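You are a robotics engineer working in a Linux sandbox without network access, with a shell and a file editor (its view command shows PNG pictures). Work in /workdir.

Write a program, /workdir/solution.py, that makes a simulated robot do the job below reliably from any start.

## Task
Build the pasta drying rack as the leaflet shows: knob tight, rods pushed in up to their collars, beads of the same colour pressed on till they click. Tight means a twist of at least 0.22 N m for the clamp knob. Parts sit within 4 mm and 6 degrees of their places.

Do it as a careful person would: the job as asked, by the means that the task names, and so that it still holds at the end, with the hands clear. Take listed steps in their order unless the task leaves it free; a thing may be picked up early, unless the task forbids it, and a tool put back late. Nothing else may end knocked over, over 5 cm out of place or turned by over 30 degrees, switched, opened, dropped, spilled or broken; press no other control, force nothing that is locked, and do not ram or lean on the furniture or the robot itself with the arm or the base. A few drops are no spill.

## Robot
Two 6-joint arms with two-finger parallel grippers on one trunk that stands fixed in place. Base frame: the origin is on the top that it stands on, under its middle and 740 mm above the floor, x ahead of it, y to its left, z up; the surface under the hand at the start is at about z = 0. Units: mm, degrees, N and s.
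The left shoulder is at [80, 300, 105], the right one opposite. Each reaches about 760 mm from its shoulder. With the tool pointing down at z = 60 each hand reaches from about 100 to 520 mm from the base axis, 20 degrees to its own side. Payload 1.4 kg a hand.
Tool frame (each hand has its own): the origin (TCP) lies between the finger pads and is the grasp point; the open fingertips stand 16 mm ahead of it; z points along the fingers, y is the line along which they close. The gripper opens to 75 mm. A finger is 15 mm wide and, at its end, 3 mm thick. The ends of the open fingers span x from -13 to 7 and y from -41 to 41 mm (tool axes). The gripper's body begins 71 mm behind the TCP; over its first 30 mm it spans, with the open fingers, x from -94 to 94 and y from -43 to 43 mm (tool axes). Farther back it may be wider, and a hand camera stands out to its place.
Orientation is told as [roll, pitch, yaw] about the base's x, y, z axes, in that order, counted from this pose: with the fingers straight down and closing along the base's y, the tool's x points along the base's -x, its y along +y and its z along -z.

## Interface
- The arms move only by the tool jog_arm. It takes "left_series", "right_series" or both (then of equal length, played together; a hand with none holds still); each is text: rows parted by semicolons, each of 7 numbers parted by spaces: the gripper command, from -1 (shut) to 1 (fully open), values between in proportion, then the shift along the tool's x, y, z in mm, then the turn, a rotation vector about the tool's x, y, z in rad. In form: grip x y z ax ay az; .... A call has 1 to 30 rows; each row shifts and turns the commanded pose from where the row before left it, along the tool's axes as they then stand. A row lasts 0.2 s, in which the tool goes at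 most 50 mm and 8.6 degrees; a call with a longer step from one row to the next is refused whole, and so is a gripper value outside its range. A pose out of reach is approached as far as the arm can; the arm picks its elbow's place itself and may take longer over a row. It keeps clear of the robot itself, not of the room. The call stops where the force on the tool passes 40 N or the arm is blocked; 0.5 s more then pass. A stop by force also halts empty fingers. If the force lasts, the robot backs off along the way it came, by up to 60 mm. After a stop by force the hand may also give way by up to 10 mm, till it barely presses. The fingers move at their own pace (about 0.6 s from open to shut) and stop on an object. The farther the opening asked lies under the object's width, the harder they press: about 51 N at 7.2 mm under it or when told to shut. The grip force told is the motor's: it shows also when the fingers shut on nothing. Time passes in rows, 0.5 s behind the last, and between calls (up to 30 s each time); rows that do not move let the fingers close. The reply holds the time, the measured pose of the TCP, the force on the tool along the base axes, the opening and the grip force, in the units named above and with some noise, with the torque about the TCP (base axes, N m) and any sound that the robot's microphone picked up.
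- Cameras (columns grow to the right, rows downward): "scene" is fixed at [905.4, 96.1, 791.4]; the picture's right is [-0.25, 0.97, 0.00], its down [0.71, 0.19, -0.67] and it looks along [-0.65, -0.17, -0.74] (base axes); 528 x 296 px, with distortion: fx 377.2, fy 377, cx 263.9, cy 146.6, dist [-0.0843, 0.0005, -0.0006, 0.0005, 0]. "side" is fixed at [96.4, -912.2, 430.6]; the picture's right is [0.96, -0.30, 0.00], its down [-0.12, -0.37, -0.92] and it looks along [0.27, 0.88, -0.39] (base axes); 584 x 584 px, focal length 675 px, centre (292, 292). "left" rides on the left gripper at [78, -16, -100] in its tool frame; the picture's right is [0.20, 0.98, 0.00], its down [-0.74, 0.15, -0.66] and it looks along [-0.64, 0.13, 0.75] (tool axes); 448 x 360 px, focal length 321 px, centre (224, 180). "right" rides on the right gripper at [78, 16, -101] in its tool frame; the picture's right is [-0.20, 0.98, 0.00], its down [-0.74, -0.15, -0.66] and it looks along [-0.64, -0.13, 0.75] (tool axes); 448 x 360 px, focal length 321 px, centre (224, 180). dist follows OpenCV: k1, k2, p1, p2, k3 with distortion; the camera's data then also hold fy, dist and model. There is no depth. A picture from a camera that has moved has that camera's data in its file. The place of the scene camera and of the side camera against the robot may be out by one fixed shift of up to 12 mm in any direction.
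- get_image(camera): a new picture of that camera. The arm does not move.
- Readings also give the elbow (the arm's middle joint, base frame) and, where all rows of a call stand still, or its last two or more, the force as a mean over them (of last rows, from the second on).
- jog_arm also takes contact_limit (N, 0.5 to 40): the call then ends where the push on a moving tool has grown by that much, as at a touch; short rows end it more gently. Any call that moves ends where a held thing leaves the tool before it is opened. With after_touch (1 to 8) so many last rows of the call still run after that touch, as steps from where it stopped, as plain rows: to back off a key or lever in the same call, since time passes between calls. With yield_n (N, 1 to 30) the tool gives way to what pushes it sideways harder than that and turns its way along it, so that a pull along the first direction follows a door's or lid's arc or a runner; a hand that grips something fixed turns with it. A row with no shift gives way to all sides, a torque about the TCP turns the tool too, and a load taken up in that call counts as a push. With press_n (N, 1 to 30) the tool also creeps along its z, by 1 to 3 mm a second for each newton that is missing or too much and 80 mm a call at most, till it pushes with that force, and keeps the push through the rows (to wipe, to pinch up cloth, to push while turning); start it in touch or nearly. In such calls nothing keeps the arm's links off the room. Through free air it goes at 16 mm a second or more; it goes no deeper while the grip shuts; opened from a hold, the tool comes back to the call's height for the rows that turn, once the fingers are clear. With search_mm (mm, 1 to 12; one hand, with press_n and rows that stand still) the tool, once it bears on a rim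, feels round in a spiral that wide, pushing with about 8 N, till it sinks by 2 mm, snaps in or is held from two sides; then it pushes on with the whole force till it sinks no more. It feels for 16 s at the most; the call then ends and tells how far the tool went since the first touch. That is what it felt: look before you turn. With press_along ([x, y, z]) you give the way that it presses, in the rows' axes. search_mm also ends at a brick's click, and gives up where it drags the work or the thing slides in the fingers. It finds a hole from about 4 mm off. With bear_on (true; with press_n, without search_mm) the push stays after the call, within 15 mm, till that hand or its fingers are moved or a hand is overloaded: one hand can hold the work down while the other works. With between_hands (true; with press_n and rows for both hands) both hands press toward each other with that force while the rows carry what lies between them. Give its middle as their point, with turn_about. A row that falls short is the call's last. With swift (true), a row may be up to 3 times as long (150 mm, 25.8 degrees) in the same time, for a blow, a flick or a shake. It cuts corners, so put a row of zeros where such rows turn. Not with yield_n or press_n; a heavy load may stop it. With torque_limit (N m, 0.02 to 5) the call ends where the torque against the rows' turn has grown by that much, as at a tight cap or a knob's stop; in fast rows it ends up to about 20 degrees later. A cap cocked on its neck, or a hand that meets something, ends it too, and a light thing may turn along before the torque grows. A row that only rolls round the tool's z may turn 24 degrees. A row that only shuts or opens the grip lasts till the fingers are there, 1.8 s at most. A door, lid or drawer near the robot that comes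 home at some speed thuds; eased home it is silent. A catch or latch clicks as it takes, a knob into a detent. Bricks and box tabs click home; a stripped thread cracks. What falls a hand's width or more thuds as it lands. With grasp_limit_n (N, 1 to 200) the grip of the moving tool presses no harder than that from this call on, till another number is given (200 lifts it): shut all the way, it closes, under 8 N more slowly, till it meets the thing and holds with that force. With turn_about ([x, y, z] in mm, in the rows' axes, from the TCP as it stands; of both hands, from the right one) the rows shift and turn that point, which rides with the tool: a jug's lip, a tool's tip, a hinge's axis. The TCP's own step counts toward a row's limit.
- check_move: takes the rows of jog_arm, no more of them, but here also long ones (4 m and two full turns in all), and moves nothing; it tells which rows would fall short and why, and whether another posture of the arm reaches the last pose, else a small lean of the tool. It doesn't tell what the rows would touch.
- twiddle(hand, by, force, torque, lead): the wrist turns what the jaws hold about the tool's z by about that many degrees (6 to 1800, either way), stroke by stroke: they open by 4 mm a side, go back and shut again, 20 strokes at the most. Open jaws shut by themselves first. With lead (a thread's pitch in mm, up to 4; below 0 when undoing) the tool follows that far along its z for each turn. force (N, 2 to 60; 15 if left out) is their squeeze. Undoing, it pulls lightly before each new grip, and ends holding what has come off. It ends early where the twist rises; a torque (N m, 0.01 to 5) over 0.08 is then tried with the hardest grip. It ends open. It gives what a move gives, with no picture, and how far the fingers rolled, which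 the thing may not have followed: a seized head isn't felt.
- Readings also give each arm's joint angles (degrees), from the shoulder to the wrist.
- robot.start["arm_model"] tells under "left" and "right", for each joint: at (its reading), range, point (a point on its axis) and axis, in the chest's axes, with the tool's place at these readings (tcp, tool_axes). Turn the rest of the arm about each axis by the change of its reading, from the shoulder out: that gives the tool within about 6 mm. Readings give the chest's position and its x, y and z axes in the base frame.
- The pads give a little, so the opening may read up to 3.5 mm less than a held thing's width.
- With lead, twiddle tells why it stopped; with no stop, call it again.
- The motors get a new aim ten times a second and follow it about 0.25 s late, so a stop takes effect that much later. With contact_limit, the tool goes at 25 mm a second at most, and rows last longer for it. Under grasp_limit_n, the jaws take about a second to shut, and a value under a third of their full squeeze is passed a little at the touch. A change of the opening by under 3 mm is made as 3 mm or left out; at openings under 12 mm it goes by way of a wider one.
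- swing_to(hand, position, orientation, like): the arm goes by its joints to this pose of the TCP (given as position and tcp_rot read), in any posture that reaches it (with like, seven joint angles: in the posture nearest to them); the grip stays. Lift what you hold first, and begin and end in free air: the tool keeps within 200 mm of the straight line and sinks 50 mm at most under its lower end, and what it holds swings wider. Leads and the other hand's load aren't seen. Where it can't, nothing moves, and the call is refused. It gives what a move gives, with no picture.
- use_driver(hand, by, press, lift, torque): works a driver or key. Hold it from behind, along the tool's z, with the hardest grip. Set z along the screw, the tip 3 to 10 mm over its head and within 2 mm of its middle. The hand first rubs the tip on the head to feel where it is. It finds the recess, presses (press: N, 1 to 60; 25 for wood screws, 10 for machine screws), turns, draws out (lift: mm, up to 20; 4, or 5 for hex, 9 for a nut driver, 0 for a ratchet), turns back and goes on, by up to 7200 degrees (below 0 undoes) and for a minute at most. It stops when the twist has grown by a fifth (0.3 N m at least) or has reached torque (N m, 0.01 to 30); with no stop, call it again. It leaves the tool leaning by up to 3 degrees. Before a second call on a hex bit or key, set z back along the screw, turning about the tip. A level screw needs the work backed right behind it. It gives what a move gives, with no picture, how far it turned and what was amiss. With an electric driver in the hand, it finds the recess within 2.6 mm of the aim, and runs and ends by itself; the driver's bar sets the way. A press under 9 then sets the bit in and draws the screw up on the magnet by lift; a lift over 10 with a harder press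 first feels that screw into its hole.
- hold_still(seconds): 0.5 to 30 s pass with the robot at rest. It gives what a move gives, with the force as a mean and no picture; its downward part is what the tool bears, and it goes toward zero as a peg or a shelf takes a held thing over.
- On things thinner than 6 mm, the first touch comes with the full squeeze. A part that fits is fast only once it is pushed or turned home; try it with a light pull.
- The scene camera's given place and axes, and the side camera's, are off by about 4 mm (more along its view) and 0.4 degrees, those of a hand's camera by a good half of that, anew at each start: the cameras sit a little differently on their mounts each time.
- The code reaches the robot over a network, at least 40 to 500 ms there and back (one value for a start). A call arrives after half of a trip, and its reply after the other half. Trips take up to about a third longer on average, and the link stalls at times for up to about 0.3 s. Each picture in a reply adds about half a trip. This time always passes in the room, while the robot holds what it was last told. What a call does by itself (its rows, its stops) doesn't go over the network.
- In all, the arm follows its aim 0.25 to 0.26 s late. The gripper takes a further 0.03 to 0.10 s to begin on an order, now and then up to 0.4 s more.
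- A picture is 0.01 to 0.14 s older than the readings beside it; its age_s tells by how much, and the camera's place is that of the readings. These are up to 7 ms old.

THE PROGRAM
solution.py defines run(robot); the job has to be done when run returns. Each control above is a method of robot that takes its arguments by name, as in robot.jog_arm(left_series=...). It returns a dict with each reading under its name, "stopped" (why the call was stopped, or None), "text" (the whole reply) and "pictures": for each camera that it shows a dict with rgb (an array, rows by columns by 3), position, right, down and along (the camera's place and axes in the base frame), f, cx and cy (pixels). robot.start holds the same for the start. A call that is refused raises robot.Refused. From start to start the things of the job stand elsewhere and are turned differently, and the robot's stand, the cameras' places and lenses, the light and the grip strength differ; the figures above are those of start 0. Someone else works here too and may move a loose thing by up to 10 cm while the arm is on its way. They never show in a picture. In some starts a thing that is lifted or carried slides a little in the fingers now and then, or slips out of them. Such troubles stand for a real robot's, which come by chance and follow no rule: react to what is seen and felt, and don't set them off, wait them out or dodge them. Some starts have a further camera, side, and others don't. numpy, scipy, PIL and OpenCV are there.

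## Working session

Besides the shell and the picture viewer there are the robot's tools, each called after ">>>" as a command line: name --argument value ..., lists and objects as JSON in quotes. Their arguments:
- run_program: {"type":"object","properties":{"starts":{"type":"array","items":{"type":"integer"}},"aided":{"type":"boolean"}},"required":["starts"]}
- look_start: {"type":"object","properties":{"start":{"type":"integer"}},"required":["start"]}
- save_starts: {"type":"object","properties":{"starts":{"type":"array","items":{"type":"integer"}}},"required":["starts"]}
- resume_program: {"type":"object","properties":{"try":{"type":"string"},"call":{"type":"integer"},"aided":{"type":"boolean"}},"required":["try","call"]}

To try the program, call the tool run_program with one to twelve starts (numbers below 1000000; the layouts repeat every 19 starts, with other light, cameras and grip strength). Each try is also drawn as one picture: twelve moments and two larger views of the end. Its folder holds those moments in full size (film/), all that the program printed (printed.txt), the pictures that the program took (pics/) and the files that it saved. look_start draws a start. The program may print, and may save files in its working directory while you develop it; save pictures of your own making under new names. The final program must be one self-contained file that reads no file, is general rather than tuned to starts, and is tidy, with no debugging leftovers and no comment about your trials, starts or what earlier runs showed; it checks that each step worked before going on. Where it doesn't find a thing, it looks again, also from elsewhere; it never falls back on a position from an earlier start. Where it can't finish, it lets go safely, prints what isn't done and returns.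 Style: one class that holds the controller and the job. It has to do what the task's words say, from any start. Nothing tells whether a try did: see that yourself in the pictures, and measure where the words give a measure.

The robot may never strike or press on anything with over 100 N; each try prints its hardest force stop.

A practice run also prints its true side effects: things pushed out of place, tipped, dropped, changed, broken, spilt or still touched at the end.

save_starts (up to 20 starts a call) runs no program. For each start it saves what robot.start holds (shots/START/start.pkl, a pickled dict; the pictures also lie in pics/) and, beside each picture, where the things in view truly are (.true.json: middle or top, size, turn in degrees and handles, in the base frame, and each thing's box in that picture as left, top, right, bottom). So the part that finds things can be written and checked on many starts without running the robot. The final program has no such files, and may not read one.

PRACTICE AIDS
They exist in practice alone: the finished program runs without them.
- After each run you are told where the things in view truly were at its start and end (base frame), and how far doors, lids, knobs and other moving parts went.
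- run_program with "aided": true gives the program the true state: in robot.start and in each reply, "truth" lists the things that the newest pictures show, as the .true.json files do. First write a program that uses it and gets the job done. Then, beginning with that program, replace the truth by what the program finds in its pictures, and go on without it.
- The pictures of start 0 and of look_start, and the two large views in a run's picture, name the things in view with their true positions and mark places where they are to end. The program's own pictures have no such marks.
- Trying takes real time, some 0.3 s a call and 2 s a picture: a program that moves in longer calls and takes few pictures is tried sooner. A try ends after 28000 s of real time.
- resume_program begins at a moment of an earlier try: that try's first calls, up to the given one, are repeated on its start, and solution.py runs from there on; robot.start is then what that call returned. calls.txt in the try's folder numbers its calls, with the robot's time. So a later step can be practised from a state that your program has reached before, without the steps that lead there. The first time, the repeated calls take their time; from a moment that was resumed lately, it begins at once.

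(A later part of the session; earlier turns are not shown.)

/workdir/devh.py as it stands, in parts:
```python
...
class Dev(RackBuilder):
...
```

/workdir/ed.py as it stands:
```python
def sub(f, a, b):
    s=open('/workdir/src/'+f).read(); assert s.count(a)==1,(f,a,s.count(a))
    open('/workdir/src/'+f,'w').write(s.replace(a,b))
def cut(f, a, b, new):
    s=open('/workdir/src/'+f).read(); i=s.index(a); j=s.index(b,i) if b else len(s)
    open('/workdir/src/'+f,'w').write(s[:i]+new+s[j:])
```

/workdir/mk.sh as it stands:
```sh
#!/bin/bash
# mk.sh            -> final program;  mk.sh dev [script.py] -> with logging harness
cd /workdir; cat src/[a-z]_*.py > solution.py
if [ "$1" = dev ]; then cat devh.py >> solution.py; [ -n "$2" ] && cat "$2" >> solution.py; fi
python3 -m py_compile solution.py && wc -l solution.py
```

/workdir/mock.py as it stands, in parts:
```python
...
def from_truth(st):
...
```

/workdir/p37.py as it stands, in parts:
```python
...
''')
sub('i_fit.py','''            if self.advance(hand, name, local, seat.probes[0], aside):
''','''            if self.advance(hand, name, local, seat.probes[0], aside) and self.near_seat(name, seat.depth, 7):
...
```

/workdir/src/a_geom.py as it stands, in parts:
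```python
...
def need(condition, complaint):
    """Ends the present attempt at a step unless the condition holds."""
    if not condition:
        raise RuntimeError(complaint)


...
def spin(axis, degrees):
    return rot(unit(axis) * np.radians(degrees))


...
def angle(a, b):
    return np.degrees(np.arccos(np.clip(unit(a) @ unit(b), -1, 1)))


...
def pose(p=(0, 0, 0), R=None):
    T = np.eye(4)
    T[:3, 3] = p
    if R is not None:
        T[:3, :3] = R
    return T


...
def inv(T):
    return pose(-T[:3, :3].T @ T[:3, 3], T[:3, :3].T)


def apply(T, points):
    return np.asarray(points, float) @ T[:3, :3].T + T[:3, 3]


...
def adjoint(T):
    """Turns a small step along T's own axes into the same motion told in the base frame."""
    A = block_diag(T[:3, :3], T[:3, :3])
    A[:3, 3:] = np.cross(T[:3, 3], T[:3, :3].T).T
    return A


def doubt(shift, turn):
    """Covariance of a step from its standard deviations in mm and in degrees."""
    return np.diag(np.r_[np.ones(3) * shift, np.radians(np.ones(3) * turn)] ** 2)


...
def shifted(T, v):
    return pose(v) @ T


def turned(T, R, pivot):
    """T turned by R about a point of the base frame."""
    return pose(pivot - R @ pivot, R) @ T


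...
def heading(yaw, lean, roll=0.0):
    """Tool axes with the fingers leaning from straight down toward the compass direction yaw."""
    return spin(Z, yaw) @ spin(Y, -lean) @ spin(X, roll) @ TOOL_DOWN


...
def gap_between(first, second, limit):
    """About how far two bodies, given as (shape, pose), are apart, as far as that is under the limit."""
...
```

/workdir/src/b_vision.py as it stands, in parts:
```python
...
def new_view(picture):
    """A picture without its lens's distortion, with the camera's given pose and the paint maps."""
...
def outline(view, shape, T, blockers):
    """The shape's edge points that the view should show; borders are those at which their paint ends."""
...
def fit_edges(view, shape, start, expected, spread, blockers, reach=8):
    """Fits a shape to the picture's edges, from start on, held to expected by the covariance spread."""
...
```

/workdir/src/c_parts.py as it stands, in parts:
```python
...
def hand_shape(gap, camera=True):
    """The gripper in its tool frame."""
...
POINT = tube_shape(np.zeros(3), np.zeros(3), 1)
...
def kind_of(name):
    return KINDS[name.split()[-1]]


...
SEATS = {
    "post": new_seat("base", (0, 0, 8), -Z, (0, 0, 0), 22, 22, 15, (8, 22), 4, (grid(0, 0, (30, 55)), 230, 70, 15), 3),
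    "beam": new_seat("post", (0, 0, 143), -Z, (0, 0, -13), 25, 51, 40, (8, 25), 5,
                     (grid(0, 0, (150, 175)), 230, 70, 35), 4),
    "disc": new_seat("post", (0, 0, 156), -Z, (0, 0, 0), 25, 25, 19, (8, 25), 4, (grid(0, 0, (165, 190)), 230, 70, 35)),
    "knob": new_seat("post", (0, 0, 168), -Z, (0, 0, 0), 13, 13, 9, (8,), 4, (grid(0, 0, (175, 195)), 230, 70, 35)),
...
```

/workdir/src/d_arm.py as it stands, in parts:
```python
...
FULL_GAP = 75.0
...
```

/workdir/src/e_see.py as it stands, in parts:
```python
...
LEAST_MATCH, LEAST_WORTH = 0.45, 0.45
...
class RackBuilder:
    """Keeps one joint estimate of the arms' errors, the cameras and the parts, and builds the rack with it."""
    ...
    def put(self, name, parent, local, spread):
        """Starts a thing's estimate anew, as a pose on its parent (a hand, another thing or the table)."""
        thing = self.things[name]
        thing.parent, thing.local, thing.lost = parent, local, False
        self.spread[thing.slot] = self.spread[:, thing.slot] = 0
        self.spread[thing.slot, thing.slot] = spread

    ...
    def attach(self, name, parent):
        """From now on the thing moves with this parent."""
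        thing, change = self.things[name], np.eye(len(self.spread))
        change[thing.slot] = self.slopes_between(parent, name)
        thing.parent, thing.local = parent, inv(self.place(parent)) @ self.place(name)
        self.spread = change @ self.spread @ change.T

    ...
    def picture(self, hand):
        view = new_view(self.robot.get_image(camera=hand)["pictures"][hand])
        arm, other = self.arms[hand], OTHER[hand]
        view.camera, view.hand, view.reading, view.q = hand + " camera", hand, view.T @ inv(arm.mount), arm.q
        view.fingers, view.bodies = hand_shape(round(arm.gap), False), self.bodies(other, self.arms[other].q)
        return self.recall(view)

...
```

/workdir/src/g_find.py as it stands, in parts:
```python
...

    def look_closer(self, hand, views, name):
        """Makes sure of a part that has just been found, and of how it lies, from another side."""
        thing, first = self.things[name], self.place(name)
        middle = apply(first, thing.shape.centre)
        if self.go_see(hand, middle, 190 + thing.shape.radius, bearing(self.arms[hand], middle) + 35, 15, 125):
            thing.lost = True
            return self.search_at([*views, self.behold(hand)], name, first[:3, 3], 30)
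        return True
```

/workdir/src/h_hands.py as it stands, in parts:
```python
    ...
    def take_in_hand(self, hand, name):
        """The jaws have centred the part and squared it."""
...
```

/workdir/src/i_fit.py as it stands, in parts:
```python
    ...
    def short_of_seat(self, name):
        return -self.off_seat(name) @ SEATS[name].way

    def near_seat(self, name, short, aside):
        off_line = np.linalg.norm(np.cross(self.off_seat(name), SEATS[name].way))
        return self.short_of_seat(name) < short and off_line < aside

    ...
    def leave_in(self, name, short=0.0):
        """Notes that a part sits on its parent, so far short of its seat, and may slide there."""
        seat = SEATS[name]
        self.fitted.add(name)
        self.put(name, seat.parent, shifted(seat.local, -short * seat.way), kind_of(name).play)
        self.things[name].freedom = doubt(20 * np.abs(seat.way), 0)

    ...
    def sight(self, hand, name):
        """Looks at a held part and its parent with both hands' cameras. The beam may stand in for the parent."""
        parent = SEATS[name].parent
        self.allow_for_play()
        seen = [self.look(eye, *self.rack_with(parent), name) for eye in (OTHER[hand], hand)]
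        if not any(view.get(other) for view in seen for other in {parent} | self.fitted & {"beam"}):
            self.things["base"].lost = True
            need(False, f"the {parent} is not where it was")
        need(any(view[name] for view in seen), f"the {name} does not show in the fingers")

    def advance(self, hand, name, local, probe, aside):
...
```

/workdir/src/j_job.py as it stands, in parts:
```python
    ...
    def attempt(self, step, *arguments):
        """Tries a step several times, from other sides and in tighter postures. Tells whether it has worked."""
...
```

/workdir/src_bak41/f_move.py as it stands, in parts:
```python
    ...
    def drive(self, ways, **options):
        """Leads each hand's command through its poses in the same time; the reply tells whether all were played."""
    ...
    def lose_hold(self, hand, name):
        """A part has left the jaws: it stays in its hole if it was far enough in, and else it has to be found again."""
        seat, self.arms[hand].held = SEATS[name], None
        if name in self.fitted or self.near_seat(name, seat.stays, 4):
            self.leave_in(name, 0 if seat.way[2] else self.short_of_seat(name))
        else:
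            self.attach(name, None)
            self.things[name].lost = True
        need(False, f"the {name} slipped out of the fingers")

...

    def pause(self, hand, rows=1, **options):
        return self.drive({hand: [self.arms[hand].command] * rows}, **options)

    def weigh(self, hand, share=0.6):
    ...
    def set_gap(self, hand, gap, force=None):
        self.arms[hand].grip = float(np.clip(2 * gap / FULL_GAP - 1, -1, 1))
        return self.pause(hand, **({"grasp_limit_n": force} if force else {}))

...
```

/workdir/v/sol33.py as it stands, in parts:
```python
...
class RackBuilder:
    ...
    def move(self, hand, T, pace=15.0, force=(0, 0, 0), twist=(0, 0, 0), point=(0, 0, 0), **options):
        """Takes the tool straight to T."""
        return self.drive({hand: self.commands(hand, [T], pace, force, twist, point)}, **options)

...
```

```bash
cd /workdir && python3 -c "
import cv2,numpy as np
d='runs/043_start480019/pics/'
n=['036_left','038_left','043_left','046_left','050_left','055_left','058_left','061_left']
ims=[cv2.putText(cv2.resize(cv2.imread(d+k+'.png'),(358,288),interpolation=cv2.INTER_AREA),k,(3,14),0,0.5,(255,255,255),1) for k in n]
cv2.imwrite('v/a.png',np.vstack([np.hstack(ims[:4]),np.hstack(ims[4:])]))
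"; sed -n 78,118p src/f_move.py; sed -n 255,331p src/e_see.py
```

```text
            while way[0]:
                way.insert(0, before[way[0]])
            for a, b in zip(way, way[1:]):
                if (a, b) not in free:
                    tried.add((a, b))
                    if b > 1 and self.clearance(hand, nodes[b], obstacles, margin) < margin:
                        cost[b] = cost[:, b] = np.inf
                        break
                    steps = np.linspace(nodes[a], nodes[b], int(cost[a, b] / 16) + 2)[1:-1]
                    needs = [min(margin, *(ends[i] + 0.12 * np.linalg.norm((q - nodes[i]) * scale) for i in (0, 1)))
                             for q in steps]
                    if any(self.clearance(hand, steps[i], obstacles, margin) < needs[i]
                           for i in self.random.permutation(len(steps))):
                        cost[a, b] = cost[b, a] = np.inf
                        break
                    free.add((a, b))
            else:
                return [nodes[i] for i in way]
        return None

    # ------------------------------------------------------------ moving

    def series(self, hand, poses):
        """The rows that lead a hand's command from the first of the poses through the others."""
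        rows = [(self.arms[hand].grip, *offset(a, b)) for a, b in zip(poses, poses[1:])]
        return ";".join(" ".join(f"{value:.5f}" for value in row) for row in rows)

    def drive(self, ways, **options):
        """Leads each hand's command through its poses in the same time; the reply tells whether all were played."""
        count, before = max(map(len, ways.values())), {hand: (self.arms[hand].q, self.aimed(hand)) for hand in ways}
        ways = {hand: [self.arms[hand].command, *(poses[i * len(poses) // count] for i in range(count))]
                for hand, poses in ways.items()}
        for first in range(0, count, 30):
            parts = {hand: poses[first:first + 31] for hand, poses in ways.items()}
            series = {hand + "_series": self.series(hand, poses) for hand, poses in parts.items()}
            reply = self.read(self.robot.jog_arm(**series, **options))
            short = re.search(r"out of reach.*?row (\d+)", reply["text"])
            reply["done"] = not (reply["stopped"] or short)
            for hand, poses in parts.items():
                self.arms[hand].command = blend(*poses[int(short[1]) - 1:][:2], 0.5) if short else poses[-1]
            if not reply["done"]:
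        """How well the views show a thing that lies about at T, and its fit in each of them."""
        fits, shape, votes = [], self.things[name].shape, 0
        turn = 800 / np.linalg.norm(np.ptp(apply(T, shape.cloud)[:, :2], axis=0))
        for view in views:
            sway = adjoint(inv(T)) @ view.sway
            spread = sway @ self.spread @ sway.T + level_doubt(T, (6, 6, give[0]), (give[1], give[1], turn))
            blockers = self.blockers(view, name)
            fits.append(fit_edges(view, shape, T, T, spread, blockers, 9))
            votes += bore_vote(view, shape, fits[-1].T, blockers) if fits[-1] else 0
        shown = [fit for fit in fits if fit]
        if not shown:
            return 0, fits
        match = np.average([fit.match for fit in shown], weights=[fit.count for fit in shown])
        share = min(sum(fit.edges.share for fit in shown), 1)
        colours = np.concatenate([fit.colours for fit in shown])
        worth = (match + 0.2 * np.clip(votes, -1, 0)) * min(share / 0.3, 1) * share ** 0.15
        worth *= 1 - 0.5 * (1 - colours).sum() / (len(colours) + 3)
        return worth * (0.7 if self.crowded(name, T) else 1), fits

    def guess_places(self, views, name, rest, centre, reach, levels, count):
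        """The likeliest poses of a thing that lies in one way, on one of the levels, within reach of a centre."""
        shape, guesses = self.things[name].shape, []
        for view, level in product(views, [level for level in levels if rest.level in (None, level)]):
            poses = [flat(0, 0, level, turn) @ rest.T for turn in rest.turns]
            for score, T in search_places(view, shape, poses, centre, reach, self.things[name].step):
                if score > 0.08 and (len(levels) == 1 or level in self.ground(apply(T, shape.centre), name)):
                    guesses.append((score, T))
        guesses = [T for _, T in sorted(guesses, key=lambda guess: -guess[0])[:count]]
        return guesses + [turned(T, spin(Z, turn), apply(T, shape.centre)) for T in guesses[:2] for turn in rest.twins]

    def find(self, views, name, centre, reach, levels=(0,), rests=None):
        """Searches views for a thing that lies in its usual way or in one of the given ones."""
        rests, guesses, verdicts = rests or rests_of(name)[:1], [], []
        for view in views:
            view.sway = self.motions(self.recall(view).camera)
        for rest in rests:
            count = 8 if rest is rests[0] else 4
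            guesses += [(T, rest) for T in self.guess_places(views, name, rest, centre, reach, levels, count)]
        for count in (20, 6, 0):
            verdicts += [(*self.judge(views, name, T, rest.give), T, rest) for T, rest in guesses]
            verdicts.sort(key=lambda entry: (LEAST_WORTH + 0.015 * entry[3].give[0] - entry[0])
                          * sum(fit.count for fit in entry[1] if fit))
            guesses = [(slid(T, max(filter(None, fits), key=lambda fit: fit.match * fit.count).T), rest)
                       for worth, fits, T, rest in verdicts[:count] if worth]
        if not verdicts or verdicts[0][0] < LEAST_WORTH:
            return False
        _, fits, T, rest = verdicts[0]
        sightings = [(view, inv(view.T) @ fit.T, fit.match * fit.count) for view, fit in zip(views, fits) if fit]
        self.put_lying(name, T, 30, 12, rest.give)
        for view, local, _ in sorted(sightings, key=lambda sighting: -sighting[2]):
            self.track(self.recall(view), name, view.T @ local, reach=4)
        return True

    def behold(self, hand):
        """Takes a picture and improves the estimate by the near stands that it shows."""
        view = self.picture(hand)
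        for name in filter(self.known, STANDS):
            if np.linalg.norm((self.place(name) - view.T)[:3, 3]) < 430:
                self.track(view, name)
        return view

    def look(self, hand, *names):
        """Takes a picture, follows the named things and those in the hands in it, and tells which it saw."""
        view = self.behold(hand)
        seen = {name: self.known(name) and self.track(view, name) for name in dict.fromkeys([*names, *self.holdings()])}
        for name in set(filter(seen.get, seen)) - self.fitted - {self.arms[OTHER[hand]].held}:
            if bore_vote(view, *self.body(name), self.blockers(view, name)) < -0.8:
                self.turn_about(name)
        return seen

    def turn_about(self, name):
        """A part has its bore at the other end than was thought."""
        thing = self.things[name]
        thing.local, thing.lost = thing.local @ flat(0, 0, 0, 180), True
        if name in self.holdings():
            self.take_in_hand(self.holdings()[name], name)
        need(False, f"the {name} is the other way round")
```

View /workdir/v/a.png

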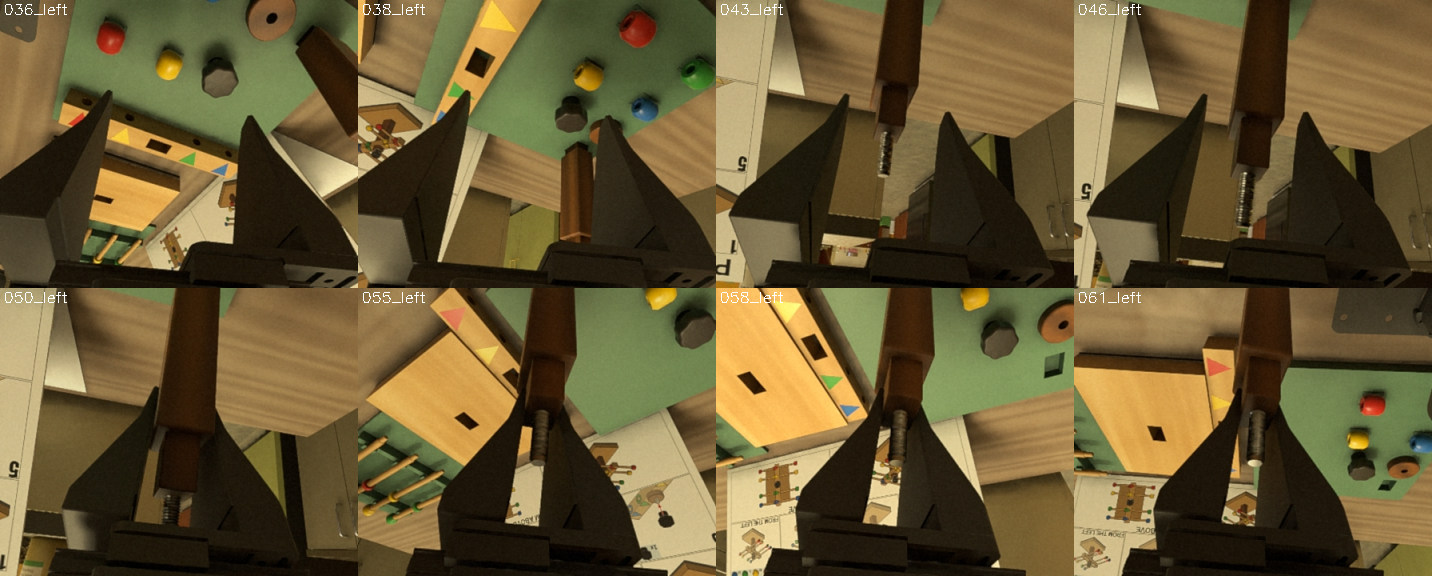

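```bash
cd /workdir && sed -n 1,60p src/e_see.py | cut -c1-125 | grep -n "GAP\|WORTH\|FORCE\|class" ; sed -n '/def put(/,/def put_lying/p;/def blockers/,/def judge/p' src/e_see.py
```

```text
6:LEAST_MATCH, LEAST_WORTH = 0.45, 0.45
9:FREE_FORCE, DRAG_FORCE, TIGHT = 5.0, 4.0, 0.46
14:class RackBuilder:
    def put(self, name, parent, local, spread):
        """Starts a thing's estimate anew, as a pose on its parent (a hand, another thing or the table)."""
        thing = self.things[name]
        thing.parent, thing.local, thing.lost = parent, local, False
        self.spread[thing.slot] = self.spread[:, thing.slot] = 0
        self.spread[thing.slot, thing.slot] = spread

    def put_lying(self, name, T, shift, turn, give=(0.3, 0.1)):
    def blockers(self, view, name):
        """All that may hide a thing in a view."""
        if not self.things[name].shape.solids:
            return [(*body, 0.7) for body in self.solids()]
        own = [(view.fingers, view.T @ inv(self.things[view.camera].local))] if view.hand else []
        return [(*body, 0.7) for body in self.solids([name]) + view.bodies + own]

    def track(self, view, name, guess=None, least=LEAST_MATCH, reach=12):
        """Fits a thing near its expected pose. Tells whether it is there, or None if the view doesn't show it."""
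        thing, expected, spread = self.things[name], self.place(name), self.spread_between(view.camera, name)
        blockers = self.blockers(view, name)
        starts = [expected] if guess is None else [guess, expected]
        edges = outline(view, thing.shape, starts[0], blockers)
        if len(edges.points) < 20 or np.ptp(edges.pixels, axis=0).max() < 14:
            return None
        slopes = edge_slopes(view, expected, edges)
        blur = np.sqrt(((slopes @ spread) * slopes).sum(1).mean())
        room = 4 * spread + doubt(0.8, 0.6)
        if blur > 2.5 and guess is None:
            steps = self.random.multivariate_normal(np.zeros(6), spread * min(1, 8 / blur) ** 2, 5)
            starts += [nudge(starts[0], step) for step in steps]
        fit = best_fit(view, thing.shape, starts, expected, room, blockers, int(np.clip(3 + 2 * blur, 4, reach)))
        if fit and fit.match < 0.65 and name in SEATS:
            wider = STRAY + thing.freedom * bool(thing.parent)
            starts = [nudge(expected, step) for step in self.random.multivariate_normal(np.zeros(6), wider, 40)]
            moved = best_fit(view, thing.shape, starts, expected, room + wider, blockers, 9)
            if moved and moved.match > max(fit.match + 0.15, 0.6) and moved.count > 0.6 * fit.count:
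                fit, room = moved, room + wider
        if fit is None or fit.match < least:
            return False
        step = offset(expected, fit.T)
        noise = thing.roughness ** 2 * MODEL_DOUBT + sight_doubt(view, fit) + doubt(*0.1 * size_of(step))
        if surprise(step, spread + noise) > SURPRISE:
            if surprise(step, spread + noise + thing.freedom) < SURPRISE:
                self.loosen(name, thing.freedom)
            else:
                noise = noise + np.outer(step, step)
        soften = np.linalg.inv(np.eye(6) + fit.information @ noise)
        pull = (fit.information + np.linalg.inv(room)) @ step
        self.learn(self.slopes_between(view.camera, name), soften @ fit.information, soften @ pull)
        view.T, thing.lost = self.place(view.camera), False
        return True

    def ground(self, point, but=None):
        """The heights on which a thing at a point of the base frame may rest: two where it is near an edge."""
        levels = []
        for name, top in (("base", BASE_TOP), ("tray", TRAY_TOP), ("holder", HOLDER_TOP)):
            if name != but and self.known(name):
                beyond = (np.abs(apply(inv(self.place(name)), point)) - self.things[name].shape.high)[:2].max()
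                if beyond < -10:
                    return [top]
                levels += [top] * int(beyond < 10)
        return levels + [0.0]

    def crowded(self, name, T):
        """Whether a part at T would reach into another one."""
        others = [self.body(other) for other in SEATS if other != name and self.known(other)]
        return name in SEATS and any(gap_between((self.things[name].shape, T), body, 0) < -3 for body in others)

    def judge(self, views, name, T, give):
```

```bash
cd /workdir && sed -n '/^def best_fit/,/^def /p' src/b_vision.py | head -30; sed -n '/^def fit_edges/,/^def /p' src/b_vision.py | head -8; grep -n "STRAY =\|STRAY,\|FULL_GAP" src/*.py | head -4; grep -n "set_gap(.*,.*,.*)" src/*.py; sed -n '/def attach/,/def loosen/p;/def picture/,/def recall/p' src/e_see.py | head -40; cat ed.py
```

```text
def best_fit(view, shape, starts, expected, spread, blockers, reach):
    fits = [fit_edges(view, shape, start, expected, spread, blockers, reach) for start in starts]
    return max(filter(None, fits), key=lambda fit: fit.match * fit.count ** 0.3, default=None)


def bore_vote(view, shape, T, blockers):
def fit_edges(view, shape, start, expected, spread, blockers, reach=8):
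    """Fits a shape to the picture's edges, from start on, held to expected by the covariance spread."""
    T, firmness = start, np.linalg.inv(spread + np.diag([1e-4] * 3 + [1e-8] * 3))
    for reach in (reach, max(reach // 2, 3), 3, 2):
        edges = outline(view, shape, T, blockers)
        if len(edges.points) < 10:
            return None
        worth, strength, places = edge_profiles(view, edges, reach + 1)
src/d_arm.py:6:FULL_GAP = 75.0
src/e_see.py:5:MODEL_DOUBT, STRAY = doubt(0.2, 0.15), doubt(2, 0.5)
src/f_move.py:229:        self.arms[hand].grip = float(np.clip(2 * gap / FULL_GAP - 1, -1, 1))
src/f_move.py:228:    def set_gap(self, hand, gap, force=None):
    def attach(self, name, parent):
        """From now on the thing moves with this parent."""
        thing, change = self.things[name], np.eye(len(self.spread))
        change[thing.slot] = self.slopes_between(parent, name)
        thing.parent, thing.local = parent, inv(self.place(parent)) @ self.place(name)
        self.spread = change @ self.spread @ change.T

    def note_posture(self, hand, reading, near):
        """Takes in a new reading of the tool; joints that have turned sit anew in their backlash."""
        arm = self.arms[hand]
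        q = solve_joints(arm, reading, near)
        q = near if q is None else q
        turn = q - arm.q
        arm.play = np.clip(arm.play + turn / 0.15, -1, 1)
        kept = np.ones(len(self.spread))
        kept[arm.slot][-6:] = np.exp(-np.abs(turn) / 3)
        arm.errors[-1] *= kept[arm.slot][-6:]
        self.spread *= np.outer(kept, kept)
        self.spread[arm.slot, arm.slot] += np.diag((1 - kept[arm.slot] ** 2) * JOINT_DOUBTS.ravel() ** 2)
        arm.q, arm.reading = q, reading
        self.refresh(hand)

    def read(self, reply):
        for hand, arm in self.arms.items():
            self.note_posture(hand, tool_reading(reply, hand), np.array(reply[hand + "_joint angles"])[arm.joints])
            arm.gap, arm.force = reply[hand + "_finger_gap"], np.array(reply[hand + "_force"])
        return reply

    # ------------------------------------------------------------ seeing

    def picture(self, hand):
    def picture(self, hand):
        view = new_view(self.robot.get_image(camera=hand)["pictures"][hand])
        view = new_view(self.robot.get_image(camera=hand)["pictures"][hand])
        arm, other = self.arms[hand], OTHER[hand]
        arm, other = self.arms[hand], OTHER[hand]
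        view.camera, view.hand, view.reading, view.q = hand + " camera", hand, view.T @ inv(arm.mount), arm.q
        view.camera, view.hand, view.reading, view.q = hand + " camera", hand, view.T @ inv(arm.mount), arm.q
        view.fingers, view.bodies = hand_shape(round(arm.gap), False), self.bodies(other, self.arms[other].q)
        view.fingers, view.bodies = hand_shape(round(arm.gap), False), self.bodies(other, self.arms[other].q)
def sub(f, a, b):
    s=open('/workdir/src/'+f).read(); assert s.count(a)==1,(f,a,s.count(a))
    open('/workdir/src/'+f,'w').write(s.replace(a,b))
def cut(f, a, b, new):
    s=open('/workdir/src/'+f).read(); i=s.index(a); j=s.index(b,i) if b else len(s)
    open('/workdir/src/'+f,'w').write(s[:i]+new+s[j:])
```

```bash
cd /workdir && python3 - <<'E'
from ed import *
sub('f_move.py','''    def set_gap(self, hand, gap, force=None):
        self.arms[hand].grip = float(np.clip(2 * gap / FULL_GAP - 1, -1, 1))
        return self.pause(hand, **({"grasp_limit_n": force} if force else {}))
''','''    def set_gap(self, hand, gap):
        self.arms[hand].grip = float(np.clip(2 * gap / FULL_GAP - 1, -1, 1))
        self.pause(hand)
''')
sub('f_move.py','''    def pause(self, hand, rows=1, **options):
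        return self.drive({hand: [self.arms[hand].command] * rows}, **options)
''','''    def pause(self, hand, rows=1):
        return self.drive({hand: [self.arms[hand].command] * rows})
''')
sub('f_move.py','''        """A part has left the jaws: it stays in its hole if it was far enough in, and else it has to be found again."""
        seat, self.arms[hand].held = SEATS[name], None
        if name in self.fitted or self.near_seat(name, seat.stays, 4):
            self.leave_in(name, 0 if seat.way[2] else self.short_of_seat(name))
        else:
            self.attach(name, None)
            self.things[name].lost = True
''','''        """A part has slipped. It stays in its hole if it was far enough in, or the jaws may have caught it again
        where it is thinner; else it has to be searched for."""
        seat, arm = SEATS[name], self.arms[hand]
        arm.held = None
        self.pause(hand, 3)
        if name in self.fitted or self.near_seat(name, seat.stays, 4):
            self.leave_in(name, 0 if seat.way[2] else self.short_of_seat(name))
        elif arm.gap > EMPTY_GAP and self.find_in_hand(hand, name):
            need(False, f"the {name} slid in the fingers")
        else:
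            self.attach(name, None)
            self.things[name].lost = True
            self.set_gap(hand, arm.width + 10)
''')
sub('d_arm.py','FULL_GAP = 75.0','FULL_GAP, EMPTY_GAP = 75.0, 3.0')
sub('g_find.py','''    def look_closer(self, hand, views, name):''','''    def find_in_hand(self, hand, name):
        """Searches for a part that has slid down or swung between the jaws. Tells whether it shows there."""
        view, tool, shape = self.picture(hand), self.place(hand), self.things[name].shape
        blockers, pads, fits = self.blockers(view, name), (POINT, tool @ pose(8 * Z)), []
        for drop, swing in product(range(0, 70, 7), range(-90, 91, 6)):
            T = turned(self.place(name), spin(tool[:3, 1], swing), tool[:3, 3])
            T = shifted(T, drop * (tool[2, 1] * tool[:3, 1] - Z))
            if gap_between(pads, (shape, T), 12) < 12:
                axes = adjoint(inv(T) @ tool)
                fits.append(fit_edges(view, shape, T, T, axes @ doubt((5, 1, 5), (2, 4, 2)) @ axes.T, blockers, 9))
        fit = max(filter(None, fits), key=lambda fit: fit.match * fit.count ** 0.3, default=None)
        if fit is None or fit.match < LEAST_MATCH:
            return False
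        self.put(name, None, fit.T, doubt(0, 0))
        self.take_in_hand(hand, name)
        return True

    def look_closer(self, hand, views, name):''')
E
grep -n "pause(" src/*.py; ./mk.sh dev; sed -n 1,200p mock.py | grep -n "def \|class " ; cat > t64.py <<'E'
from mock import *
import json,glob
c=from_truth(3); d='runs/043_start480019/pics/'
g=Dev.attempt.__globals__; g['LOG']=open('v/t64.txt','w')
def load(k):
    p=json.load(open(d+k+'.json')); p['rgb']=cv2.imread(d+k+'.png')[...,::-1].copy()
    for a in('position','right','down','along'): p[a]=np.array(p[a])
    return p
arm=c.arms['left']; out=[]
names=[f.split('/')[-1][:-4] for f in sorted(glob.glob(d+'*_left.png'))]
for k,gap in [('050_left',25)]+[(k,16) for k in names if k>'051'][:40:4]:
    view=new_view(load(k)); tool=view.T@inv(arm.mount)
    view.camera,view.hand,view.fingers,view.bodies='left camera','left',hand_shape(gap,False),[]
    grasp=kind_of('post').grasps[int(sys.argv[1])]
    place=c.place
    c.place=lambda n,tool=tool,view=view: tool if n=='left' else tool@inv(grasp) if n=='post' else place(n)
    c.picture=lambda h:view
    c.blockers=lambda v,n:[(v.fingers,tool,0.7)]
    got=[]
    c.put=lambda n,p,T,s:got.append(T); c.take_in_hand=lambda h,n:None
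    t=time.process_time(); ok=RackBuilder.find_in_hand(c,'left','post'); t=time.process_time()-t
    c.place=place
    im=cv2.imread(d+k+'.png')
    if ok:
        T=got[0]; sh=c.things['post'].shape
        fit=fit_edges(view,sh,T,T,doubt(0.2,0.2),[(view.fingers,tool,0.7)],3)
        print(k,'%.1fs'%t,'tool in post',np.round((inv(T)@tool)[:3,3],1),'tilt %.0f'%angle(T[:3,2],(tool@inv(grasp))[:3,2]),'match %.2f n %d'%(fit.match,fit.count))
        for u in outline(view,sh,T,[(view.fingers,tool,0.7)]).pixels: cv2.circle(im,tuple(np.round(u).astype(int)),1,(0,255,0),-1)
    else: print(k,'none')
    out.append(im[:, 110:340])
while len(out)%6: out.append(out[0]*0)
cv2.imwrite('v/a.png',np.vstack([np.hstack(out[i:i+6]) for i in range(0,len(out),6)]))
E
python3 t64.py 0
```

```text
src/f_move.py:148:        self.pause(hand, 3)
src/f_move.py:165:    def pause(self, hand, rows=1):
src/f_move.py:236:        self.pause(hand)
src/j_job.py:133:            if self.twist_on_knob(hand, reply) > TIGHT and self.twist_on_knob(hand, self.pause(hand, 3)) > TIGHT:
2445 solution.py
3:class Fake:
5:    def __init__(s,c): s.c=c; s.n=0; s.t=0; s.truth={}; s.calls=[]; s.strokes=0
6:    def reply(s):
12:    def jog_arm(s,**k):
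33:def mock(c):
35:def LEAN(T):
38:def from_truth(st):
050_left 5.0s tool in post [ -1.3  -1.2 117.8] tilt 1 match 0.76 n 141
055_left none
075_left none
105_left 3.0s tool in post [  5.3  -0.7 127.2] tilt 6 match 0.49 n 127
127_left 3.6s tool in post [  3.8  -0.7 130.3] tilt 11 match 0.47 n 146
159_left 4.7s tool in post [ -7.1  -1.  143.2] tilt 12 match 0.47 n 151
185_left 4.3s tool in post [ -6.7  -1.2 142.4] tilt 2 match 0.52 n 130
199_left 3.5s tool in post [ -5.   -0.7 118.8] tilt 70 match 0.51 n 54
229_left none
259_left 5.0s tool in post [-11.   -1.4 138.9] tilt 6 match 0.53 n 101
272_left 4.8s tool in post [  3.3  -1.1 128.6] tilt 11 match 0.46 n 141
```

View /workdir/v/a.png

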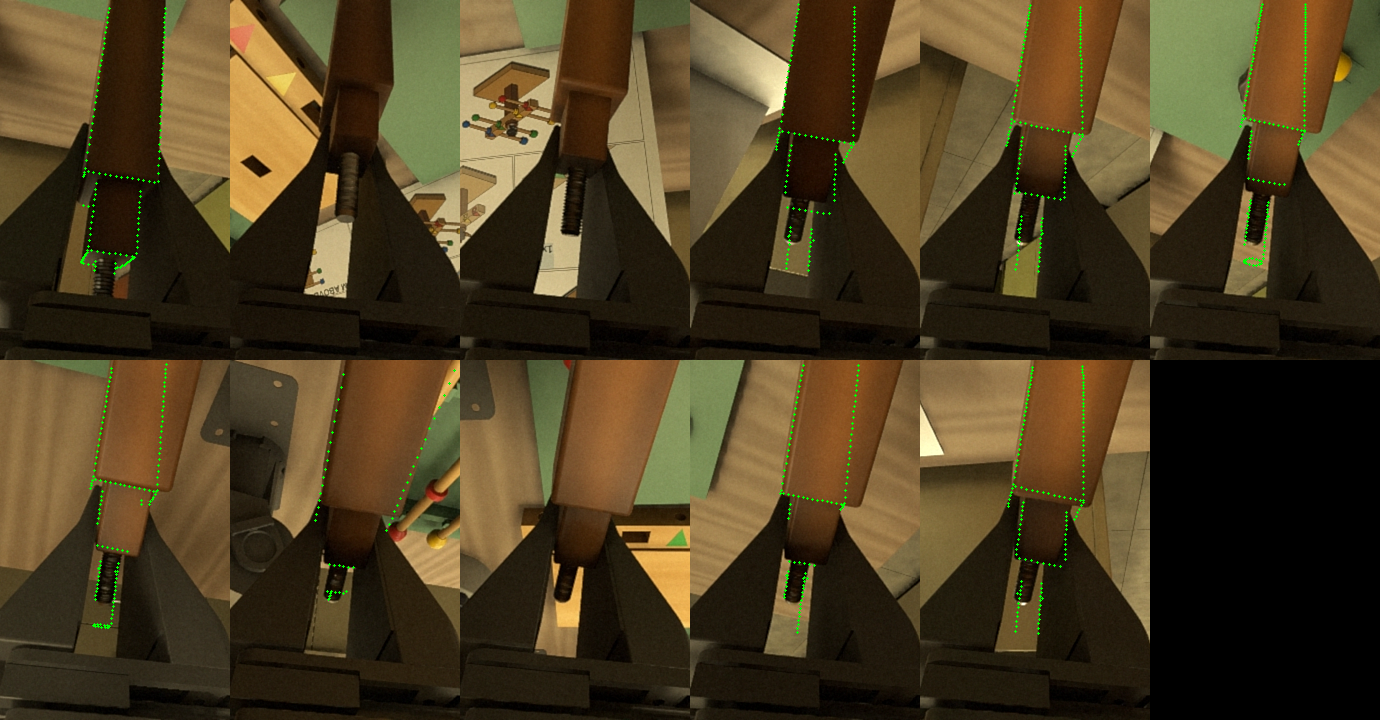

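```bash
cd /workdir && cat > t65.py <<'E'
from mock import *
import json,glob
c=from_truth(3); d='runs/043_start480019/pics/'
def load(k):
    p=json.load(open(d+k+'.json')); p['rgb']=cv2.imread(d+k+'.png')[...,::-1].copy()
    for a in('position','right','down','along'): p[a]=np.array(p[a])
    return p
arm=c.arms['left']; out=[]; sh=c.things['post'].shape
rng=np.random.default_rng(0)
for k in ['055_left','058_left','061_left','075_left','105_left','185_left']:
    view=new_view(load(k)); tool=view.T@inv(arm.mount)
    view.camera,view.hand,view.fingers,view.bodies='left camera','left',hand_shape(16,False),[]
    bl=[(view.fingers,tool,0.7)]; fits=[]; t=time.process_time()
    for z,x,lean,yaw in product(range(130,175,7),range(-21,22,7),range(-30,71,10),(0,90)):
        T=tool@inv(pose((0,0,z),heading(yaw,lean))@pose((x,0,-10)))
        axes=adjoint(inv(T)@tool)
        fits.append(fit_edges(view,sh,T,T,axes@doubt((5,2,5),(4,5,6))@axes.T,bl,9))
    fits=sorted(filter(None,fits),key=lambda f:-f.match*f.count**0.3)
    for f in fits[:3]:
        L=inv(tool)@f.T
        print(k,'%.0fs'%(time.process_time()-t),'tip in post',np.round(apply(inv(L),12*Z),1),'post z in tool',np.round(L[:3,2],2),'post y',np.round(L[:3,1],2),'match %.2f n %d'%(f.match,f.count))
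    im=cv2.imread(d+k+'.png')
    for u in outline(view,sh,fits[0].T,bl).pixels: cv2.circle(im,tuple(np.round(u).astype(int)),1,(0,255,0),-1)
    out.append(im[:, 110:340])
cv2.imwrite('v/a.png',np.hstack(out))
E
python3 t65.py
```

```text
055_left 19s tip in post [  9.6  -0.9 142.3] post z in tool [-0.26 -0.01 -0.96] post y [-0.01  1.   -0.01] match 0.69 n 171
055_left 19s tip in post [ 10.1  -0.8 141.9] post z in tool [-0.26 -0.01 -0.97] post y [-0.02  1.   -0.  ] match 0.68 n 173
055_left 19s tip in post [  9.4  -1.  142.7] post z in tool [-0.27 -0.01 -0.96] post y [-0.01  1.   -0.  ] match 0.68 n 170
058_left 18s tip in post [  9.9  -0.9 142.1] post z in tool [-0.26 -0.   -0.97] post y [-0.01  1.   -0.  ] match 0.75 n 170
058_left 18s tip in post [  9.5  -1.  142.8] post z in tool [-0.27 -0.   -0.96] post y [-0.01  1.    0.  ] match 0.74 n 171
058_left 18s tip in post [ 10.2  -0.8 141.6] post z in tool [-0.25 -0.   -0.97] post y [-0.01  1.   -0.  ] match 0.73 n 171
061_left 21s tip in post [ 10.2  -0.8 141.7] post z in tool [-0.26  0.   -0.97] post y [-0.01  1.    0.  ] match 0.76 n 171
061_left 21s tip in post [  9.9  -0.9 142.2] post z in tool [-0.27  0.   -0.96] post y [-0.01  1.    0.  ] match 0.76 n 171
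061_left 21s tip in post [ 10.5  -0.8 141.4] post z in tool [-0.25 -0.   -0.97] post y [-0.01  1.    0.  ] match 0.75 n 175
075_left 19s tip in post [ 12.2  -0.9 142.5] post z in tool [-0.56  0.01 -0.83] post y [0.   1.   0.01] match 0.77 n 154
075_left 19s tip in post [ 11.4  -1.1 142.8] post z in tool [-0.56  0.01 -0.83] post y [0.01 1.   0.01] match 0.77 n 154
075_left 19s tip in post [ 11.7  -1.1 142.8] post z in tool [-0.55  0.01 -0.84] post y [0. 1. 0.] match 0.75 n 161
105_left 21s tip in post [ 14.1  -1.4 144. ] post z in tool [-0.95  0.01 -0.3 ] post y [ 0.02  1.   -0.01] match 0.85 n 89
105_left 21s tip in post [ -6.9  -1.5 130.2] post z in tool [-0.48 -0.02 -0.88] post y [ 0.    1.   -0.02] match 0.55 n 106
105_left 21s tip in post [ -5.7  -1.1 129.4] post z in tool [-0.46 -0.02 -0.89] post y [ 0.01  1.   -0.02] match 0.55 n 102
185_left 21s tip in post [ 14.3  -1.2 137.9] post z in tool [-0.8  -0.01 -0.6 ] post y [-0.    1.   -0.02] match 0.56 n 112
185_left 21s tip in post [  1.8  -1.7 131.2] post z in tool [-0.52 -0.03 -0.85] post y [ 0.    1.   -0.03] match 0.54 n 120
185_left 21s tip in post [ -2.1  -1.6 131. ] post z in tool [-0.36 -0.03 -0.93] post y [-0.01  1.   -0.03] match 0.51 n 134
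```

View /workdir/v/a.png

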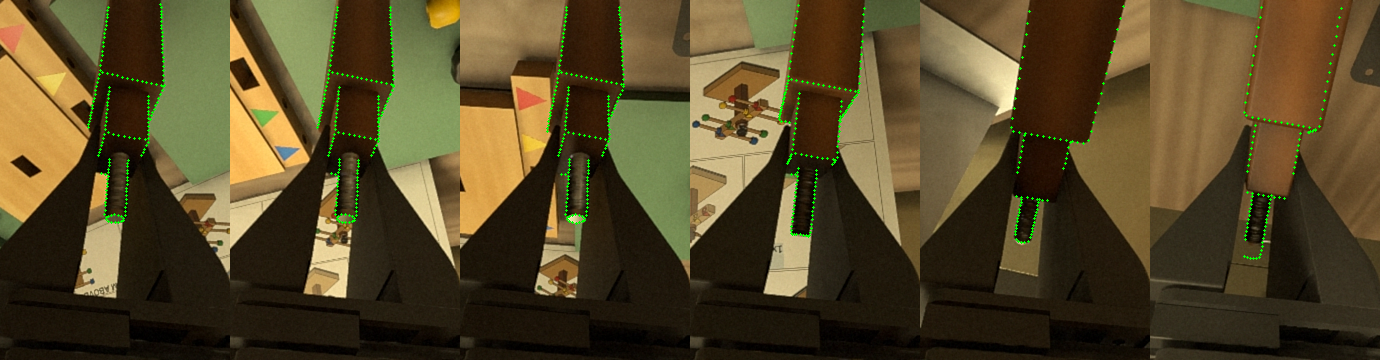

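```bash
cd /workdir && python3 - <<'E'
from ed import *
cut('g_find.py','    def find_in_hand(','    def look_closer(','''    def find_in_hand(self, hand, name):
        """Searches for a part that has slid down and swung between the jaws. Tells whether it shows there."""
        view, pads, shape = self.picture(hand), self.place(hand) @ pose(10 * Z), self.things[name].shape
        blockers, across, fits = self.blockers(view, name), pads[:3, 1], []
        down = across[2] * across - Z
        for drop, aside, swing in product(range(0, 64, 7), range(-21, 22, 7), range(-80, 81, 10)):
            T = shifted(self.place(name), drop * down + aside * np.cross(across, down))
            T = turned(T, spin(across, swing), pads[:3, 3])
            if gap_between((POINT, pads), (shape, T), 8) < 8:
                axes = adjoint(inv(T) @ pads)
                fits.append(fit_edges(view, shape, T, T, axes @ doubt((5, 1.5, 5), (3, 5, 3)) @ axes.T, blockers, 9))
        fit = max(filter(None, fits), key=lambda fit: fit.match * fit.count ** 0.3, default=None)
        if fit is None or fit.match < 0.55:
            return False
        self.put(name, None, fit.T, doubt(0, 0))
        self.take_in_hand(hand, name)
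        return True

''')
sub('f_move.py','self.set_gap(hand, arm.width + 10)','self.set_gap(hand, arm.width)')
sub('i_fit.py','''        need(any(view[name] for view in seen), f"the {name} does not show in the fingers")
''','''        if not any(view[name] for view in seen):
            need(name not in self.fitted and self.find_in_hand(hand, name), f"the {name} does not show in the fingers")
            need(False, f"the {name} slid in the fingers")
''')
E
cat devh.py | cut -c1-170 | sed -n '1,22p;100,125p'; cat s39.py | head -30
```

```text
# ======================= DEV HARNESS =======================
import pickle, time, traceback, os
np.set_printoptions(linewidth=200, suppress=True, precision=2)
class Rec:
    def __init__(s, robot, n0=0):
        s.r = robot; s.start = robot.start; s.Refused = robot.Refused; s.calls = []; s.n = n0; s.truth = {}; s.t = 0; s.see(robot.start)
    def see(s, r):
        tr = r.get('truth') or []
        if isinstance(tr, dict): tr = tr['things']
        for t in tr: s.truth[t['name']] = dict(t, n=s.n)
        s.t = r.get('time', s.t)
    def __getattr__(s, k):
        f = getattr(s.r, k)
        def call(**kw):
            r = f(**kw); s.n += 1; s.see(r); s.calls.append((s.n, k, kw, dict(r))); return r
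        return call
LOG = None
def say(*a):
    global LOG
    if LOG is None: LOG = open('log.txt', 'w')
        w = n.split(); f = globals().get(w[-1] + '_shape')
        if f: t.shape = f(*w[:-1])
        elif w[-1] == 'fingers': t.shape = finger_outline()
        t.shape.__dict__.setdefault('guard', 0); t.shape.__dict__.setdefault('leeway', .3); t.shape.__dict__.setdefault('bored', False); t.__dict__.setdefault('misses', 0
def run(robot):
    if RESUME:
        n, d = pickle.load(open(RESUME, 'rb')); c = Dev.__new__(Dev); c.__dict__.update(d); c.robot = Rec(robot, n)
        if 'left_position' in robot.start: c.read(robot.start)
        c.marks = {}; upgrade(c)
    else: c = Dev(Rec(robot))
    try: script(c)
    except BaseException: say(traceback.format_exc()); print(traceback.format_exc()[-700:])
    c.dump(); print('calls', c.robot.n, 'pics', sum(k[1] == 'get_image' for k in c.robot.calls), 'cpu %.0f' % time.process_time())
KEEP = False; RESUME = None; CKS = True; STOP = None
TRUE_NAMES = {'pasta rack base': 'base', 'pasta rack post': 'post', 'pasta rack beam': 'beam', 'clamp disc': 'disc', 'clamp knob': 'knob',
              **{c + ' drying rod': c + ' rod' for c in HOLES}, **{c + ' end bead': c + ' bead' for c in HOLES}}
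_need = need
def need(condition, complaint):
    if not condition: say('!!! FAIL', complaint)
    _need(condition, complaint)
def script(c): c.build()
def script(c):
    A = lambda *a: RackBuilder.attempt(c, *a)
    c.attempt(c.survey); c.attempt(c.fit, 'post')
    seed = int(abs(c.place('base')[0, 3]) * 10) % 4
    def awkward(d):
        c.locate('knob')
        for _ in range(3):
            takes = c.takes_of('knob')
            for rest in islice(c.free_rests('knob', np.array((330, 200, 0))), 300):
                if abs(rest[2, 2]) < 0.5 and abs(wrap(np.degrees(np.arctan2(rest[1, 2], rest[0, 2])) - d)) < 8:
                    for hand, grasp in takes[:6]:
                        T = c.laying_pose(hand, 'knob', grasp, rest, 10)
                        if T is not None:
                            if 'knob' not in c.holdings(): c.pick(hand, 'knob', grasp)
                            say('   AWKWARD LAY', d, 'hold', round(angle(grasp[:3, 2], -Z)))
                            try: c.lay(hand, 'knob', T, rest)
                            except RuntimeError: pass
                            return
            c.lay_anew('knob', [('left', g) for g in grips((0, 0, 23), [0], (90, -90), 8)] if abs(c.place('knob')[2, 2]) > .5 or 'knob' in c.holdings() else [])
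    for d in [(0, 135, 210), (135, 330, 30), (330, 165, 0), (165, 15, 120)][seed]:
        say('=== STEP awkward', d, 't%.0f cpu%.0f' % (c.robot.t, time.process_time())); r = A(awkward, d); say('=== END', r); c.compare()
        c.things['knob'].lost = 'knob' not in c.holdings()
        say('=== STEP fetch', 't%.0f cpu%.0f' % (c.robot.t, time.process_time())); r = A(c.fetch, 'knob'); say('=== END', r, 't%.0f' % c.robot.t); c.compare(); c.dump()
        print('direction', d, 'fetched', r)
_pick = Dev.pick
def pick(s, hand, name, grasp):
    say('   PICK', hand, name, 'lean', round(angle(grasp[:3, 2], -Z)), fmt(s.place(name))); s.truth(name); _pick(s, hand, name, grasp); s.truth(name)
Dev.pick = pick
```

```bash
cd /workdir && cat > s44.py <<'E'
CKS = False
STATE = dict(done=False, looks=0)
_bring = Dev.bring
def bring(s, name):
    hand, local = _bring(s, name)
    if name == 'post' and not STATE['done']:
        STATE['done'] = True
        up, aside, gap = VARIANTS[s.robot.start['left_position'][0].__round__() % len(VARIANTS)]
        print('staged', up, aside, gap, 'hand', hand, 'grasp', np.round(inv(s.things[name].local)[:3, 3]), round(angle(s.place(hand)[:3, 2], -Z)), 'gap', s.arms[hand].gap)
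        s.move(hand, shifted(s.place(hand), (aside, 0, up)), 8)
        s.set_gap(hand, s.arms[hand].gap + gap); s.set_gap(hand, 0); s.pause(hand, 3)
        s.move(hand, shifted(s.place(hand), (-aside, 0, 5)), 8)
    return hand, local
Dev.bring = bring
_look_for = Dev.look_for
def look_for(s, name, spot):
    STATE['looks'] += 1
    return STATE['looks'] < 8 and _look_for(s, name, spot)
Dev.look_for = look_for
_fih = Dev.find_in_hand
def find_in_hand(s, hand, name):
    STATE['done'] = True; t = time.process_time(); r = _fih(s, hand, name)
    print('in hand', r, 'gap', s.arms[hand].gap, np.round(inv(s.things[name].local)[:3, 3]), 'cpu %.0f' % (time.process_time() - t)); return r
Dev.find_in_hand = find_in_hand
VARIANTS = [(22, 30, 5), (6, 30, 5), (28, -30, 6)]
def script(c):
    c.attempt(c.survey); print('post', c.attempt(c.fit, 'post'))
E
./mk.sh dev s44.py
```

```text
2475 solution.py
```

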